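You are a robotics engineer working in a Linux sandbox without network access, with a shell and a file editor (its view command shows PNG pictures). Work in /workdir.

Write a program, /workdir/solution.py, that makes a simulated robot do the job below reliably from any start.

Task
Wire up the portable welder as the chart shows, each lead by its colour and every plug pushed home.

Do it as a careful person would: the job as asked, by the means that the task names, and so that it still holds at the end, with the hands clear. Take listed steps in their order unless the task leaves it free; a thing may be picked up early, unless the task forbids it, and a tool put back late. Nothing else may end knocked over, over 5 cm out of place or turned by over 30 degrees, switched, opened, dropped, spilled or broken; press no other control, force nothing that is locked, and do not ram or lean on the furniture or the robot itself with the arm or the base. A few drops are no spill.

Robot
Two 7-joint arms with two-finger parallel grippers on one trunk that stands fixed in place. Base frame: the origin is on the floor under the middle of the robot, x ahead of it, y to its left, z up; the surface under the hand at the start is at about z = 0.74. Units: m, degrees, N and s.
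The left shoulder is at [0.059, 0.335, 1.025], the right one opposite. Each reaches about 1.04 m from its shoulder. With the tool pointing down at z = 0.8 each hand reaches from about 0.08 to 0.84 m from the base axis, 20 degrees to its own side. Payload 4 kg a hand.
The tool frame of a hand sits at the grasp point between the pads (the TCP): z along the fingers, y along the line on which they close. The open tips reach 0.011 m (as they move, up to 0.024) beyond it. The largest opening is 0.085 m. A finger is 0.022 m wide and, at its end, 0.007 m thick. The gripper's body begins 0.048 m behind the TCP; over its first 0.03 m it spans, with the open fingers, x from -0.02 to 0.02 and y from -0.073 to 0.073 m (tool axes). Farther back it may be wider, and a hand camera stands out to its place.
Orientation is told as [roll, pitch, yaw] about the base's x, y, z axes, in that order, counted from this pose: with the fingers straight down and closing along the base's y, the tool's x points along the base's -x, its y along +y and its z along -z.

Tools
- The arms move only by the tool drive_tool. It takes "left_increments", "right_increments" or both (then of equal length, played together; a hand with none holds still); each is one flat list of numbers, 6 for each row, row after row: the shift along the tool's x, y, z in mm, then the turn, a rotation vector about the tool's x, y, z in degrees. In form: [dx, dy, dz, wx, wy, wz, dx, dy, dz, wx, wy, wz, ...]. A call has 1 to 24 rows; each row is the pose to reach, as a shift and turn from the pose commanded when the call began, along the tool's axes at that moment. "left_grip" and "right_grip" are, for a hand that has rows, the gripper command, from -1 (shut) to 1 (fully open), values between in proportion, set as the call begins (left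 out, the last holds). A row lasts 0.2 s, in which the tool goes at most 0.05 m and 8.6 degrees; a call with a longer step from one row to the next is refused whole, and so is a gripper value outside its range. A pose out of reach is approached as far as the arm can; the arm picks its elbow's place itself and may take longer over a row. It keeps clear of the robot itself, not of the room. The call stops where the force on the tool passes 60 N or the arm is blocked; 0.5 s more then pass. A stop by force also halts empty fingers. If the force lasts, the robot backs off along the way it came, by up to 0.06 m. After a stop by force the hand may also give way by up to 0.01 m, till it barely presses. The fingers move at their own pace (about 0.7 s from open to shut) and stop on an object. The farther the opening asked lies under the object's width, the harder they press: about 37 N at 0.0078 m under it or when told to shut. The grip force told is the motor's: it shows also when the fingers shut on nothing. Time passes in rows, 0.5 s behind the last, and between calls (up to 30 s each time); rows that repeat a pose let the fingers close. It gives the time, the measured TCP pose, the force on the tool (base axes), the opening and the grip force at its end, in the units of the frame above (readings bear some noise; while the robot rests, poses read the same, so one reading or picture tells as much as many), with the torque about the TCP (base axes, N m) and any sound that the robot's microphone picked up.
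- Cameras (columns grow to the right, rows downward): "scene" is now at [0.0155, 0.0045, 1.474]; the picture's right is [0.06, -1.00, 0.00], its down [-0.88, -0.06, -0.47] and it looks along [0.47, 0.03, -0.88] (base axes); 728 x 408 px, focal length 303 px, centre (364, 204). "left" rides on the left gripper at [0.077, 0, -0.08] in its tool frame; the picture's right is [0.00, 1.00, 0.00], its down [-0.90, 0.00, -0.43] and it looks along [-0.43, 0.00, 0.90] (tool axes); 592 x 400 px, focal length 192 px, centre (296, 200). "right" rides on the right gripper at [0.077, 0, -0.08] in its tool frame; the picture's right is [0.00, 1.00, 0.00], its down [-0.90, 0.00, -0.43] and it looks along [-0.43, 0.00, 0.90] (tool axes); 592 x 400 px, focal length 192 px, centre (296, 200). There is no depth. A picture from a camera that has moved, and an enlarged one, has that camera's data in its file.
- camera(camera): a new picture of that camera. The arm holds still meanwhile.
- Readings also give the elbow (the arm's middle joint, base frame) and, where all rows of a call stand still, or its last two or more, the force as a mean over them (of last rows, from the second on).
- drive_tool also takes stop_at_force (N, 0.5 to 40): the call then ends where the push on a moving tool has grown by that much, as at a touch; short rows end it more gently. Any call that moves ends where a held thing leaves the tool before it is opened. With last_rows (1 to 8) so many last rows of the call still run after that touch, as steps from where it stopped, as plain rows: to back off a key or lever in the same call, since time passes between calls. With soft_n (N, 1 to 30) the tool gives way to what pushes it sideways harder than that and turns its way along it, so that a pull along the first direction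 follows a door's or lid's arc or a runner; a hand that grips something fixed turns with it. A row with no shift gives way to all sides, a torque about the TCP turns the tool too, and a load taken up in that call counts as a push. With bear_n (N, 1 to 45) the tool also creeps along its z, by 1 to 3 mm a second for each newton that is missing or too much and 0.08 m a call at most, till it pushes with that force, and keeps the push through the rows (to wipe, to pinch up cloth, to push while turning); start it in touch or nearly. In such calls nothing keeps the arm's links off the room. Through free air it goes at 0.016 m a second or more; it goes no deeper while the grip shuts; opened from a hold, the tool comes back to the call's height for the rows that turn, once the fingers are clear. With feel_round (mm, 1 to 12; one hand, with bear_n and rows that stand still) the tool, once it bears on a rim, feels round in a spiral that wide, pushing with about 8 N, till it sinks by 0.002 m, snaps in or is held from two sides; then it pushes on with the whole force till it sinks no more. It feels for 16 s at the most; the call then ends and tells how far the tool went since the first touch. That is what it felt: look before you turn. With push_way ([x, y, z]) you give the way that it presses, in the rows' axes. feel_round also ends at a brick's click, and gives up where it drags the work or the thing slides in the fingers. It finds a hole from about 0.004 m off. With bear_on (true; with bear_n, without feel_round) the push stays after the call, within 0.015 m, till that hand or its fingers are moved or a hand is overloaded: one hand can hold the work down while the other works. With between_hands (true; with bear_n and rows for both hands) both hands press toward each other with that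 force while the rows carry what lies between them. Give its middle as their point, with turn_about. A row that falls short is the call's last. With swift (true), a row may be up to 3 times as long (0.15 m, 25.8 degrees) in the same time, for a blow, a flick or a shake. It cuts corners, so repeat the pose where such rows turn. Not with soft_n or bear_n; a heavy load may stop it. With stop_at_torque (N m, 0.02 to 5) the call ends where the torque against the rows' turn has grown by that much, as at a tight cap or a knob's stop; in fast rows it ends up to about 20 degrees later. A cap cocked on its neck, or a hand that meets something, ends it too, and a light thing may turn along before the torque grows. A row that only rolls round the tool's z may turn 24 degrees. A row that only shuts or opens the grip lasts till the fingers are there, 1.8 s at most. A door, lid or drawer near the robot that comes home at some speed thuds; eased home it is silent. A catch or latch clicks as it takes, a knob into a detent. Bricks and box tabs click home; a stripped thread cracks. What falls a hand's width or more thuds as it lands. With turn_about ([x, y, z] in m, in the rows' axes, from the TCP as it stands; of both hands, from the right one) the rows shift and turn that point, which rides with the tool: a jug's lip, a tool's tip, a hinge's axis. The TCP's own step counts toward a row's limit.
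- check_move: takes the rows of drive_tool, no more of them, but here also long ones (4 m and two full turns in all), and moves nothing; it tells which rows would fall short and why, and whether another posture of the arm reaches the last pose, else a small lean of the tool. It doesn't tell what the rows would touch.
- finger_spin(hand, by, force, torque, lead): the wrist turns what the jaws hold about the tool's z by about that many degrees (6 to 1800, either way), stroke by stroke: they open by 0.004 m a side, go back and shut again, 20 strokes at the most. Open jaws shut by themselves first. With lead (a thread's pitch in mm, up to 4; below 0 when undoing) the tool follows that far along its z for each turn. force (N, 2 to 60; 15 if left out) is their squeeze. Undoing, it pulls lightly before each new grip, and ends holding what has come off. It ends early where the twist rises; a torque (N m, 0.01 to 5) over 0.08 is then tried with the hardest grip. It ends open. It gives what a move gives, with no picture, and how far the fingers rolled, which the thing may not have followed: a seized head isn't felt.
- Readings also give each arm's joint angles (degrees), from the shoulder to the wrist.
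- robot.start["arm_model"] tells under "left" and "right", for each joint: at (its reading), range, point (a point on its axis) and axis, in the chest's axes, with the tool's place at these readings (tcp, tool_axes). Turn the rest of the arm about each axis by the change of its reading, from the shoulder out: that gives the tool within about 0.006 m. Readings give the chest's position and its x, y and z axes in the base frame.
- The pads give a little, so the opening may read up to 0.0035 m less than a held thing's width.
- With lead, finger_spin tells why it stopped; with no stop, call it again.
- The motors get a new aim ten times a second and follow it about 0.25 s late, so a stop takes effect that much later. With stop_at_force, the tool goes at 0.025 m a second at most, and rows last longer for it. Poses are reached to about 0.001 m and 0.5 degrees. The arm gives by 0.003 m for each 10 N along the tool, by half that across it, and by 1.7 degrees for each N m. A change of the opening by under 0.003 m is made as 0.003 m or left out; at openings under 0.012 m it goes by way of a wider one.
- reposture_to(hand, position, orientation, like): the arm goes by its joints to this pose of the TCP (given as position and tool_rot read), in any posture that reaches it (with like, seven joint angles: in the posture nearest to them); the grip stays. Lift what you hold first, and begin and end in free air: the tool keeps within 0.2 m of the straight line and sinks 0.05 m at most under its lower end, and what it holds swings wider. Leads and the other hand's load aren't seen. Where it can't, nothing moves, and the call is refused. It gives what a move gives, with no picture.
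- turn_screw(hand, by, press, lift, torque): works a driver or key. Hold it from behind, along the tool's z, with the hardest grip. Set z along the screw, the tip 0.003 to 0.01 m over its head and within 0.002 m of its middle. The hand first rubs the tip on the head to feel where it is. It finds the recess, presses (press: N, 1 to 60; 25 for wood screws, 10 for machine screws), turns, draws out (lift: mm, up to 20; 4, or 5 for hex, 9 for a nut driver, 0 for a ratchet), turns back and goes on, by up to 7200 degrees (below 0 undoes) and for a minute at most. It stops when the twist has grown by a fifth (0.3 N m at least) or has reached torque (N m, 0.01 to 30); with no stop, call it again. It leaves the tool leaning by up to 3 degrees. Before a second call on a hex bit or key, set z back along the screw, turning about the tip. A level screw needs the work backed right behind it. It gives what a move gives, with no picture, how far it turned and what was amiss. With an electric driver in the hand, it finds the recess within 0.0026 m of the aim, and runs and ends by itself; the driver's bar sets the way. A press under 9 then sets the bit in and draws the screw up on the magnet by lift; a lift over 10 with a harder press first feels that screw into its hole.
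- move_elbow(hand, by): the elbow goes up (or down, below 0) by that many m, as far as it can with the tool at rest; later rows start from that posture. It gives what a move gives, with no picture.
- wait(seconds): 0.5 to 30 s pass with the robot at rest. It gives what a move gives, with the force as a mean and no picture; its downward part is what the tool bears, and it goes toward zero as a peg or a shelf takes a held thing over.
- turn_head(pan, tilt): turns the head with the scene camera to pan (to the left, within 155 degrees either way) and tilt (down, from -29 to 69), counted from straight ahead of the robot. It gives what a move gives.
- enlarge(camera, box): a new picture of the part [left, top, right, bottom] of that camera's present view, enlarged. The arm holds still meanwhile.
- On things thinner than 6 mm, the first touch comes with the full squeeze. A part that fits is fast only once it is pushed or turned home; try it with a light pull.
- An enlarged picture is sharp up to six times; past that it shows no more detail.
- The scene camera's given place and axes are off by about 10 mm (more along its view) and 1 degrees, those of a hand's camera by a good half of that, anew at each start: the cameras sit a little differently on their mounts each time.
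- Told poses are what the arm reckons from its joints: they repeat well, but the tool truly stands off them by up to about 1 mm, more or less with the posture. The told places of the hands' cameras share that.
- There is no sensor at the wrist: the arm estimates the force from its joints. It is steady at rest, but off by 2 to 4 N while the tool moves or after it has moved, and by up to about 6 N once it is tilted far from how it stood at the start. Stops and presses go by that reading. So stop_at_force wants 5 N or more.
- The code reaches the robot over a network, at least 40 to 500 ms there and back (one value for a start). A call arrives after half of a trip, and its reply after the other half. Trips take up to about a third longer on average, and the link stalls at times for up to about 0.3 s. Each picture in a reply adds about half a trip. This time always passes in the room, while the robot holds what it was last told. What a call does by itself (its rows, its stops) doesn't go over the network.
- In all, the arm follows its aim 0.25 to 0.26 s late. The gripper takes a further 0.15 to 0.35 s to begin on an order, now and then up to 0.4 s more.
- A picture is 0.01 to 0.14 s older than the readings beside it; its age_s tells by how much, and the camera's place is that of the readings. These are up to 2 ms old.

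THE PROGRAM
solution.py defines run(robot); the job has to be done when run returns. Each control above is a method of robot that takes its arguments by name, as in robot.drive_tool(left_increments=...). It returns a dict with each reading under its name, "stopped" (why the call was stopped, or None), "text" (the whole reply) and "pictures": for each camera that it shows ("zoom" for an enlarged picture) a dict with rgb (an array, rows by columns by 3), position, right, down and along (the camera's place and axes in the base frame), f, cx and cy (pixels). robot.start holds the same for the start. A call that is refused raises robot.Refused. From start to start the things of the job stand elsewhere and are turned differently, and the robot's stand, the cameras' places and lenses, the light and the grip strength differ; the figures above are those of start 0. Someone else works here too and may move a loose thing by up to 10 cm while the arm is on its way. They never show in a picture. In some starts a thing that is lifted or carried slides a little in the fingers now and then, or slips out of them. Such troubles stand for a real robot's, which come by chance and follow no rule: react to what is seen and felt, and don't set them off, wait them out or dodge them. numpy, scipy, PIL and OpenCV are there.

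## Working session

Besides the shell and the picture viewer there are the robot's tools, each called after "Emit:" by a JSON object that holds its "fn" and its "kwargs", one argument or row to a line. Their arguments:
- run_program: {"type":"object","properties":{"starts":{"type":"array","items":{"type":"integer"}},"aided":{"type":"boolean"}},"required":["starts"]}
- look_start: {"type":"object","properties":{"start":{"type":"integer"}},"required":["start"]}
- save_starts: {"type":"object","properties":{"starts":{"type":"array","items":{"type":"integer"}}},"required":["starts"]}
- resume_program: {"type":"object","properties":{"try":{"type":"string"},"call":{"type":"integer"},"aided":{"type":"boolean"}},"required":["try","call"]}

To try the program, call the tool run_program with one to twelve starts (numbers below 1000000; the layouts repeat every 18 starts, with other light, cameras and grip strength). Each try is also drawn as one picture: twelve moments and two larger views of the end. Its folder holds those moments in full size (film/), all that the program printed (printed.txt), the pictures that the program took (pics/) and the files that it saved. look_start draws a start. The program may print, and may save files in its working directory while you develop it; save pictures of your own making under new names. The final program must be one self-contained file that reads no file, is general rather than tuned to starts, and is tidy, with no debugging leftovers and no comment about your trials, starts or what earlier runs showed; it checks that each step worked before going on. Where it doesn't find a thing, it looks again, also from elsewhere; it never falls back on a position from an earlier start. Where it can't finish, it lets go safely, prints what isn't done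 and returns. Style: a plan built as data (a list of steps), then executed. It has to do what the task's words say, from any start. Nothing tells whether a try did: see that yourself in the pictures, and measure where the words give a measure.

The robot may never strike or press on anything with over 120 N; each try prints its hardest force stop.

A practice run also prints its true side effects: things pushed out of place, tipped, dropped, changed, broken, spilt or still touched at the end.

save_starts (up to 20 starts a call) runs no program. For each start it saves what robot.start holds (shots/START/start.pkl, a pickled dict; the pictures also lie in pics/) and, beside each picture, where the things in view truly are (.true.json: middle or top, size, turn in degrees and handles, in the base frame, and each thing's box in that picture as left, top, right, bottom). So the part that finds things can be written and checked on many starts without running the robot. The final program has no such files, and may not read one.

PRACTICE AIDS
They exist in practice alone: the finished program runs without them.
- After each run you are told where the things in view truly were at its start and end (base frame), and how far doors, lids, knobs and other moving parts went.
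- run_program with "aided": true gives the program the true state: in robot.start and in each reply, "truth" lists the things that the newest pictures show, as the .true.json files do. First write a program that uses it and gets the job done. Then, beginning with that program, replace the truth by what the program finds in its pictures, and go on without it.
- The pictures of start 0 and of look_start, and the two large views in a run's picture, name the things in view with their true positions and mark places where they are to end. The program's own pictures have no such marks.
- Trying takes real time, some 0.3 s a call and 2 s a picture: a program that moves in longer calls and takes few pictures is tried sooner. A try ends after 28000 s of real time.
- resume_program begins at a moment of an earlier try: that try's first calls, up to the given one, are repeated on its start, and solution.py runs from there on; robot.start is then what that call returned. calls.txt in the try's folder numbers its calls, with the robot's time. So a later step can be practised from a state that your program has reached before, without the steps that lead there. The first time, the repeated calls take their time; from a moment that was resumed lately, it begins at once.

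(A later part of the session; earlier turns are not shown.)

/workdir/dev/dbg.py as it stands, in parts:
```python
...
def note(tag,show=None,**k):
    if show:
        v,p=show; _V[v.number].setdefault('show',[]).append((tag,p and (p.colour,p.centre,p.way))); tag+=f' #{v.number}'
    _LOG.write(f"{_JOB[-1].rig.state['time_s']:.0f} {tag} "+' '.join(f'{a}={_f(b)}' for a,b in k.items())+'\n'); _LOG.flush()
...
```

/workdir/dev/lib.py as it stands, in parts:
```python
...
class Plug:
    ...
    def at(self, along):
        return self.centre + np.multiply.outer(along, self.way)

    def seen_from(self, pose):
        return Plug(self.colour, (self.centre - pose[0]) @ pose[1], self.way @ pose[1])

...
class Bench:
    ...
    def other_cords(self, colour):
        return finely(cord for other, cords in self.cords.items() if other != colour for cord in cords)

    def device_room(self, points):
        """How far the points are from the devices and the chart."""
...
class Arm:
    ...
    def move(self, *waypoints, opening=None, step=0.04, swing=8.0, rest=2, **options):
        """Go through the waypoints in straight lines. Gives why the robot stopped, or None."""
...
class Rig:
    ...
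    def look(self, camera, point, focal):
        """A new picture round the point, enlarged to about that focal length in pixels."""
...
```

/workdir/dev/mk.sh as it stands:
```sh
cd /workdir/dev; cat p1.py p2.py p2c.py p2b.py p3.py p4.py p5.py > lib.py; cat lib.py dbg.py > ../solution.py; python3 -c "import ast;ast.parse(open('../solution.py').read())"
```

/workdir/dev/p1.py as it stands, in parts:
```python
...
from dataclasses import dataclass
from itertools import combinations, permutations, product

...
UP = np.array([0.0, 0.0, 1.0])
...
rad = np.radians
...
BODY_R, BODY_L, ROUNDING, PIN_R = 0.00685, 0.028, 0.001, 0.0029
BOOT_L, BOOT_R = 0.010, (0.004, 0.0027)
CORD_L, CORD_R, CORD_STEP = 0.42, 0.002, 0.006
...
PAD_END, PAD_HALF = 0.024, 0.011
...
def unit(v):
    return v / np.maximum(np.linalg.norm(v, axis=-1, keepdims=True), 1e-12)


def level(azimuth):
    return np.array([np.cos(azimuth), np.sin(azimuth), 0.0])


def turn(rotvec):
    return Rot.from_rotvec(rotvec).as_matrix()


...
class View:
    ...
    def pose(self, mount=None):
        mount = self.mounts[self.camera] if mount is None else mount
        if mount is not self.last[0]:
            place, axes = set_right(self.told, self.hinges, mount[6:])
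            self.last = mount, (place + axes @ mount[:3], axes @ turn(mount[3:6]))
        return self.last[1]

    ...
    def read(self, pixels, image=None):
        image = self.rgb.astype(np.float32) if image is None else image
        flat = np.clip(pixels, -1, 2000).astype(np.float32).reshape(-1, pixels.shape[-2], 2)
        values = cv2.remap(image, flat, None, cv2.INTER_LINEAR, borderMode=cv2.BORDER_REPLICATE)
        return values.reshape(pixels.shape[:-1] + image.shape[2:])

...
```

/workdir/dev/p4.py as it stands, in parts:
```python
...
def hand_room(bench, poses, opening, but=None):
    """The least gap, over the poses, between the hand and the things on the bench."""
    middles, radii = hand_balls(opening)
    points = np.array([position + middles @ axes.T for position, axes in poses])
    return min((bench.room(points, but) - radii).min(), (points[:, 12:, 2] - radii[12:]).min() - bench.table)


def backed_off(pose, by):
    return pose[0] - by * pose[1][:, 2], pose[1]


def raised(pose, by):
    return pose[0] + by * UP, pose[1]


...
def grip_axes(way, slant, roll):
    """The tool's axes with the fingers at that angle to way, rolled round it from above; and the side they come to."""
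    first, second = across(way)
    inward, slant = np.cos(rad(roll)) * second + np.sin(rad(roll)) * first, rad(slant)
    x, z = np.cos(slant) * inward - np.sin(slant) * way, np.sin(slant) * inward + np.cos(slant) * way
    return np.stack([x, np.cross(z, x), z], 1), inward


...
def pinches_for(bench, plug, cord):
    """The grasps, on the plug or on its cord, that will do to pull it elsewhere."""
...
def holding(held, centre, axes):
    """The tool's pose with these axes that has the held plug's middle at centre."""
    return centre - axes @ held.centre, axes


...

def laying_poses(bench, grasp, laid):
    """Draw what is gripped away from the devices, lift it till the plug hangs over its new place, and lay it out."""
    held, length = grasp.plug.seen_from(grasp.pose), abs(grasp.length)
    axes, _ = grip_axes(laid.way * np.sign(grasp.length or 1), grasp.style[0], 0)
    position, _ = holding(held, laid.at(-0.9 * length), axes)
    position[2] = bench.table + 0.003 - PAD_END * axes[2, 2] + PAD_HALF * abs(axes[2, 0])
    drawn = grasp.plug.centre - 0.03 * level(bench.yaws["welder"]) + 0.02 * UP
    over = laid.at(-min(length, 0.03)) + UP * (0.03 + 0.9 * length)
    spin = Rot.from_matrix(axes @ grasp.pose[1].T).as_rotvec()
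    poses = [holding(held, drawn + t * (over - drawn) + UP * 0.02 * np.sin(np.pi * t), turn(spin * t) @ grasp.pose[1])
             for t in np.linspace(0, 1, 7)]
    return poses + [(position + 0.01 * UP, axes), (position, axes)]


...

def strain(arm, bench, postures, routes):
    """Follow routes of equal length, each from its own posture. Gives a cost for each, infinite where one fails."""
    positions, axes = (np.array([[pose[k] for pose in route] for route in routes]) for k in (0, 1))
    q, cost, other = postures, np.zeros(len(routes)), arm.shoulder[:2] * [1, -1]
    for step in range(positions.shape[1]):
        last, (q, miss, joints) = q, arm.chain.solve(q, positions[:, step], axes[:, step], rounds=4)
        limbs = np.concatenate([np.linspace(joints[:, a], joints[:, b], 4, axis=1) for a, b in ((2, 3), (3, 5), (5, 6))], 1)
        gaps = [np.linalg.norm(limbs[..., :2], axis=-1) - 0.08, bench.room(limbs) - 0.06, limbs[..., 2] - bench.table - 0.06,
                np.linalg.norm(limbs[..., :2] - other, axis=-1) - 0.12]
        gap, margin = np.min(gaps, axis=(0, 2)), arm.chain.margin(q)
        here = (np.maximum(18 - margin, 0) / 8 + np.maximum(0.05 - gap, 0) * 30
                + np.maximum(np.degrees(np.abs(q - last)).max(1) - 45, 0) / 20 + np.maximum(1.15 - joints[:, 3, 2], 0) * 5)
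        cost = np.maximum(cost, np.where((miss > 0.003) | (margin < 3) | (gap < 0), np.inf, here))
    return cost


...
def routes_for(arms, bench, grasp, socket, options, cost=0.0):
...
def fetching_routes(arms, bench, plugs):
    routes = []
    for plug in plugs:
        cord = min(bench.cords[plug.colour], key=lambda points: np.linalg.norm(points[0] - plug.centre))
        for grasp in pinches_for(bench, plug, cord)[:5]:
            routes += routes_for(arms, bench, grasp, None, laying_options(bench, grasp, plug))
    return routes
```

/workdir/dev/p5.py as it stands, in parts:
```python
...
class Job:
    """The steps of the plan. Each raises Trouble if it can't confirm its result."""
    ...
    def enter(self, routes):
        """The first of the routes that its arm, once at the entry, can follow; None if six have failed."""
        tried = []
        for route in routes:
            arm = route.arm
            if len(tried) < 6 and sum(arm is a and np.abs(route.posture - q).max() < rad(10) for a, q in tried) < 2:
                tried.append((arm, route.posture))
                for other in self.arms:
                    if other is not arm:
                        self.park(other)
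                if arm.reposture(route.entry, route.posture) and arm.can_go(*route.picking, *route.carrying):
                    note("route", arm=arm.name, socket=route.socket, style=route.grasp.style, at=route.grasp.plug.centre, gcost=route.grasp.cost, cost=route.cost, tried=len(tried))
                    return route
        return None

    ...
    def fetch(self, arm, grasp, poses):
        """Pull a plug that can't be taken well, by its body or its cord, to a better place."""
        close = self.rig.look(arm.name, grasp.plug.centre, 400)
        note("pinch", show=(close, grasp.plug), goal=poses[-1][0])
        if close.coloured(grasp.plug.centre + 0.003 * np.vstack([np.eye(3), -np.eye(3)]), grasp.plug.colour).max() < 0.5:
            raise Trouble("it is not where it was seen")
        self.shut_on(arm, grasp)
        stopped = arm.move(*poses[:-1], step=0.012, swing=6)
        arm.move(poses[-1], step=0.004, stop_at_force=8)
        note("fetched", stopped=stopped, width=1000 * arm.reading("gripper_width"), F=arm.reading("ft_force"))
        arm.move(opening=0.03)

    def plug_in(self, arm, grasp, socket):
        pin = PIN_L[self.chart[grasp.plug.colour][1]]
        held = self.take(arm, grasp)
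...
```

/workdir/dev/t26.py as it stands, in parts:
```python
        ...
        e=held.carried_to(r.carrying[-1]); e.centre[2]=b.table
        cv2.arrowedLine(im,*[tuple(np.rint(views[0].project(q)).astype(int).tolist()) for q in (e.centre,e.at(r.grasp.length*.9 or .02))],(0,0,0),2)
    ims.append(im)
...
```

View /workdir/v/a.png

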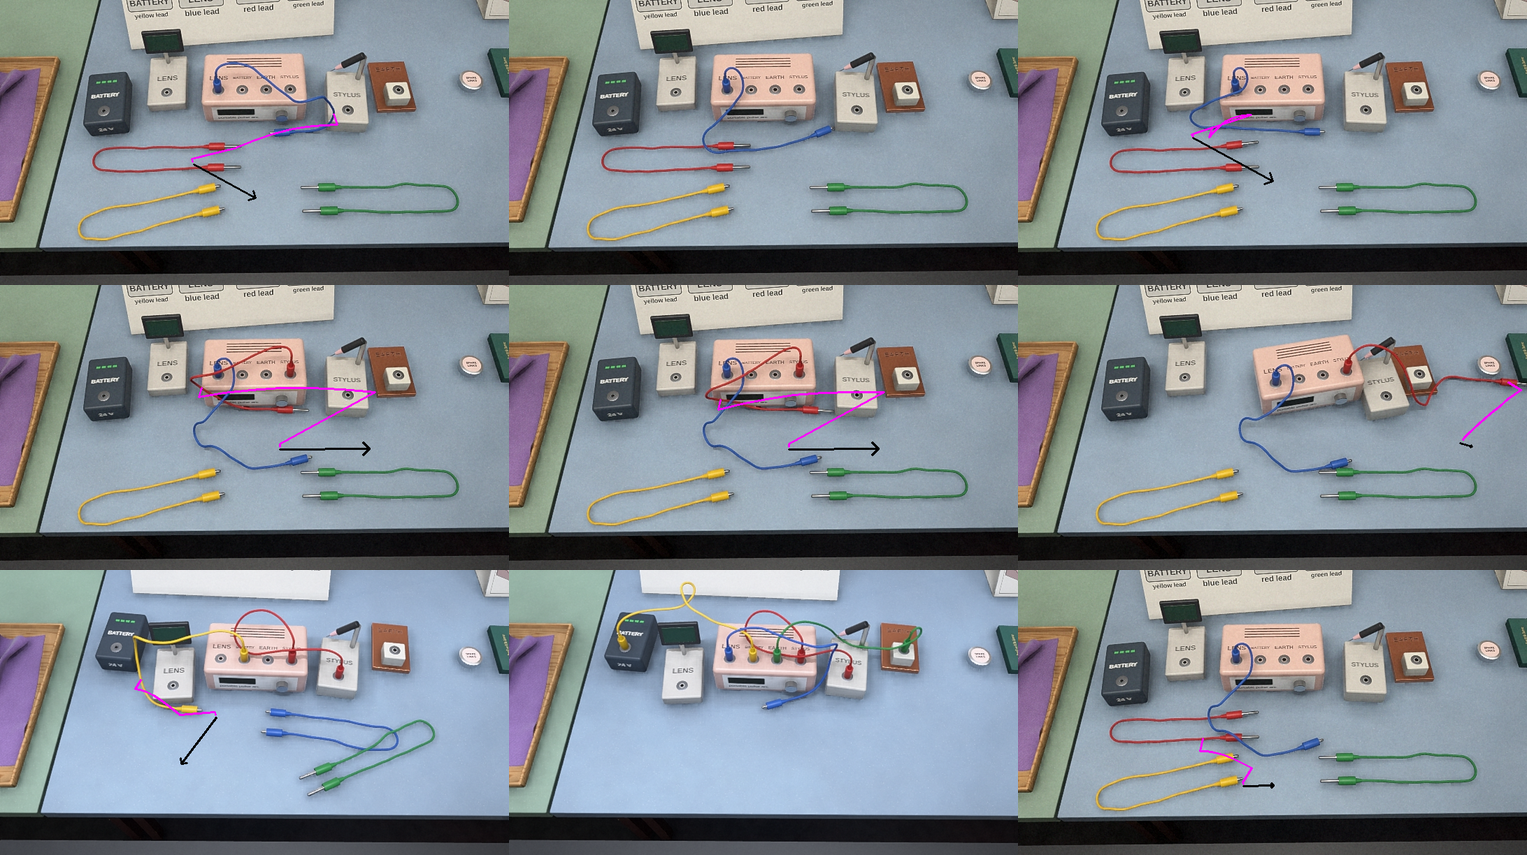

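```bash
cd /workdir/dev; python3 - <<'E'
s=open('p4.py').read()
a=s.index('def laying_poses'); b=s.index('def strain')
s=s[:a]+'''def laying_points(centres, ways, length):
    """Where a cord is held, that far from a plug: with the plug hanging over its place, and with it laid there."""
    return (centres - ways * min(length, 0.03) + UP * (0.025 + 0.9 * length),
            centres - ways * min(length, 0.03 + 0.3 * length) + UP * 0.7 * max(length - 0.06, 0))


def laying_poses(bench, grasp, centre, way):
    """Draw what is gripped away from the devices, lift it till the plug hangs over its new place, and lay that down."""
    held, length = grasp.plug.seen_from(grasp.pose), abs(grasp.length)
    slope = rad(np.clip(600 * (length - 0.04), 0, 50))
    axes, _ = grip_axes((np.cos(slope) * way - np.sin(slope) * UP) * np.sign(grasp.length or 1), grasp.style[0], 0)
    over, end = laying_points(centre, way, length)
    drawn = grasp.plug.centre - 0.03 * level(bench.yaws["welder"]) + 0.02 * UP
    spin = Rot.from_matrix(axes @ grasp.pose[1].T).as_rotvec()
    poses = [holding(held, drawn + t * (over - drawn) + UP * 0.02 * np.sin(np.pi * t), turn(spin * t) @ grasp.pose[1])
             for t in np.linspace(0, 1, 7)]
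    last = holding(held, end, axes)
    last = raised(last, max(bench.table + 0.003 - PAD_END * axes[2, 2] + PAD_HALF * abs(axes[2, 0]) - last[0][2], 0))
    return poses + [raised(last, 0.01), last]


def laying_options(bench, grasp, plug):
    """The ways to bring the plug, by that grasp, to a free place before the devices: a list of (cost, poses)."""
    yaw, middle, length = bench.yaws["welder"], np.r_[bench.middle("welder")[:2], bench.table + BODY_R], abs(grasp.length)
    out, aside, azimuth = np.array(list(product((0.11, 0.14, 0.17, 0.20), np.arange(-0.24, 0.25, 0.04), rad(np.arange(0, 360, 30))))).T
    centres = middle - np.outer(out, level(yaw)) + np.outer(aside, level(yaw + np.pi / 2))
    ways = np.array([level(yaw + angle) for angle in azimuth])
    spots, cords = centres[:, None] + np.array([-0.025, 0, 0.03])[:, None] * ways[:, None], bench.other_cords(plug.colour)
    clutter = np.maximum(0.035 - cdist(spots.reshape(-1, 3), cords).min(1, initial=1), 0).reshape(-1, 3).max(1)
    cramped = np.maximum(0.09 + 0.1 * length - bench.device_room(spots).min(1), 0)
    swing = np.arccos(np.clip(ways @ grasp.plug.way * np.sign(grasp.length or 1), -1, 1))
    travel = np.linalg.norm(centres - plug.centre, axis=1)
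    idle = (travel < 0.04) & (ways @ plug.way > 0.8)
    costs = 50 * (clutter + cramped) + 1.5 * np.maximum(np.cos(azimuth), 0) + 4 * travel + 0.6 * swing + 3 * idle
    holds = np.array(laying_points(centres, ways, length))
    costs[(middle - holds[1]) @ level(yaw) > 0.21] = np.inf
    for socket in (socket for socket, colour in bench.filled.items() if colour == plug.colour):
        spans = holds - bench.sockets[socket] - UP * (BODY_L + BOOT_L)
        taut = np.linalg.norm(spans, axis=-1).max(0) > 0.85 * (CORD_L - length) - 0.02
        costs += np.where(taut, np.inf, 1 - (unit(spans[1] * [1, 1, 0]) * ways).sum(1))
    options = []
    for k in np.argsort(costs)[:60]:
        if np.isfinite(costs[k]) and len(options) < 8:
            poses = laying_poses(bench, grasp, centres[k], ways[k])
            if min(hand_room(bench, poses, 0.014, plug), hand_room(bench, poses[-1:], 0.03, plug)) > 0.002:
                options.append((costs[k], poses))
    return options


'''+s[b:]
s=s.replace('''        for grasp in pinches_for(bench, plug, cord)[:5]:
            routes += routes_for(arms, bench, grasp, None, laying_options(bench, grasp, plug))
''','''        choices = (routes_for(arms, bench, grasp, None, laying_options(bench, grasp, plug)) for grasp in pinches_for(bench, plug, cord)[:16])
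        routes += sum(islice(filter(None, choices), 5), [])
''')
open('p4.py','w').write(s)
s=open('p1.py').read()
s=s.replace("from itertools import combinations, permutations, product","from itertools import combinations, islice, permutations, product")
open('p1.py','w').write(s)
s=open('t26.py').read()
s=s.replace("e.at(r.grasp.length*.9 or .02)","e.centre+0.05*unit(e.way*[1,1,0])*np.sign(r.grasp.length or 1)")
open('t26.py','w').write(s)
E
sh mk.sh; python3 t26.py
```

```text
022_start2 1 [(array([ 0.4  , -0.029,  0.748]), array([-0.038,  0.998, -0.041]))]
   156 1.6s
   3.6 2.6 left 0.15 (70, 0, 0.03) [ 0.398 -0.11   0.834] [-0.459 -0.338 -0.821] [0.342 0.015 0.829]
022_start2 2 [(array([ 0.402, -0.087,  0.747]), array([ 0.378, -0.926,  0.011]))]
   48 0.3s
   11.9 8.1 right 0.21 (50, -16, 0.03) [0.366 0.114 0.746] [-0.138 -0.919 -0.369] [0.399 0.06  0.878]
022_start2 3 [(array([ 0.402, -0.051,  0.747]), array([-0.009, -1.   , -0.02 ]))]
   252 0.6s
   6.4 5.1 right 0.186 (70, 0, 0.03) [0.414 0.132 0.744] [ 0.014 -0.999  0.041] [0.347 0.058 0.858]
022_start2 8 [(array([ 0.417, -0.035,  0.747]), array([-0.059, -0.996,  0.059]))]
   119 1.1s
   6.2 3.8 right 0.17400000000000002 (70, -50, 0.03) [0.422 0.11  0.819] [ 0.088 -0.57  -0.817] [ 0.329 -0.06   0.846]
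022_start2 9 [(array([ 0.416, -0.065,  0.747]), array([-0.087, -0.996,  0.012]))]
   161 1.0s
   8.8 3.9 right 0.21 (70, -105, 0.03) [0.405 0.112 0.82 ] [ 0.04  -0.215 -0.976] [ 0.4   -0.02   0.871]
    022_start2 11 welder moved [ -5.5 -68.6   0. ] 10.2 1.0s
    022_start2 11 earth moved [ 1.9 -5.8  0. ] 3.0 0.1s
022_start2 11 [(array([ 0.466, -0.421,  0.753]), array([-0.304, -0.907,  0.291]))]
   329 1.0s
   2.1 0.3 right 0.0 (70, 0, 0.03) [ 0.466 -0.421  0.753] [-0.304 -0.907  0.291] [ 0.355 -0.299  0.769]
022_start7 3 [(array([0.387, 0.143, 0.748]), array([-0.08 , -0.996,  0.047]))]
   193 1.1s
   3.0 1.9 right 0.10200000000000001 (70, 0, 0.03) [0.413 0.222 0.785] [-0.521 -0.264 -0.812] [0.345 0.065 0.797]
022_start7 8 [(array([0.399, 0.005, 0.748]), array([-0.316,  0.948,  0.025]))]
   179 1.0s
   6.1 3.3 right 0.198 (70, 0, 0.03) [ 0.443 -0.087  0.87 ] [ 0.3   -0.721 -0.625] [0.358 0.097 0.863]
022_start2 6 [(array([0.377, 0.089, 0.747]), array([ 0.078, -0.992,  0.103])), (array([0.334, 0.088, 0.747]), array([ 0.015, -1.   , -0.001]))]
   563 1.7s
   2.0 1.3 left -0.054 (70, 0, 0.03) [0.333 0.142 0.743] [-0.015  0.983 -0.185] [0.252 0.012 0.769]
```

View /workdir/v/a.png

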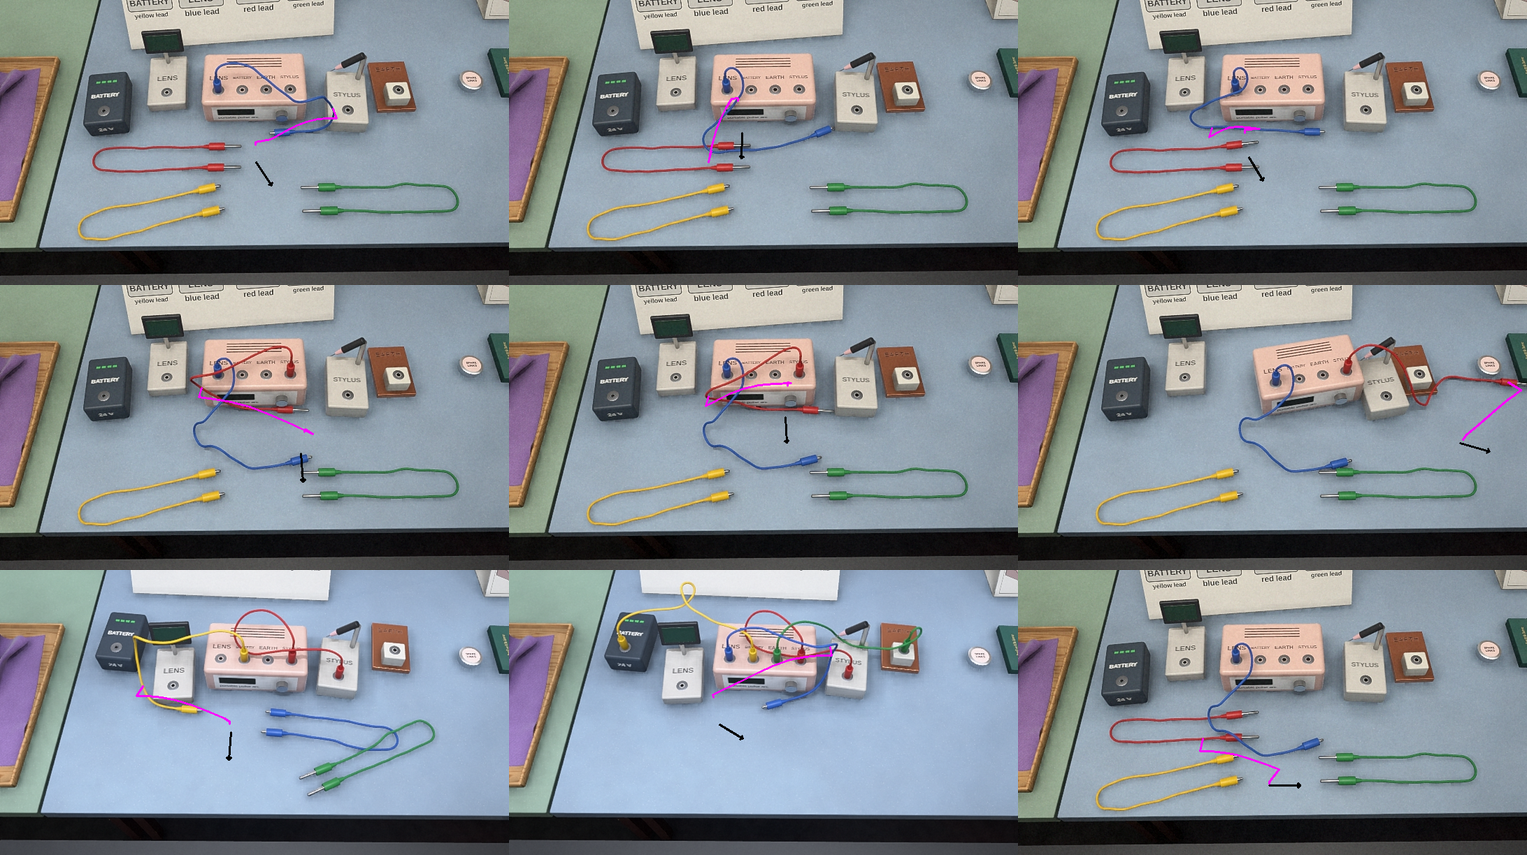

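```bash
cd /workdir/dev; python3 - <<'E'
s=open('p5.py').read()
s=s.replace('''        arm.move(opening=0.03)

    def plug_in''','''        arm.move(opening=0.03)
        arm.move(backed_off(arm.pose, 0.04), step=0.015)

    def plug_in''')
s=s.replace('''note("route", arm=arm.name, socket=route.socket, style=route.grasp.style,''','''note("route", arm=arm.name, socket=route.socket, style=route.grasp.style, s=route.grasp.length,''')
open('p5.py','w').write(s)
s=open('dbg.py').read()
s+='''
def _side(job,arm,drop=0.06):
    other=[a for a in job.arms if a is not arm][0]; job.rig.look(other.name,arm.pose[0]-drop*UP,330)
_wd=Job.withdraw
def _wd2(self,arm):
    _side(self,arm,0.0); _wd(self,arm); _side(self,arm,0.12)
Job.withdraw=_wd2
'''
open('dbg.py','w').write(s)
E
sh mk.sh
```

```text
(no output)
```

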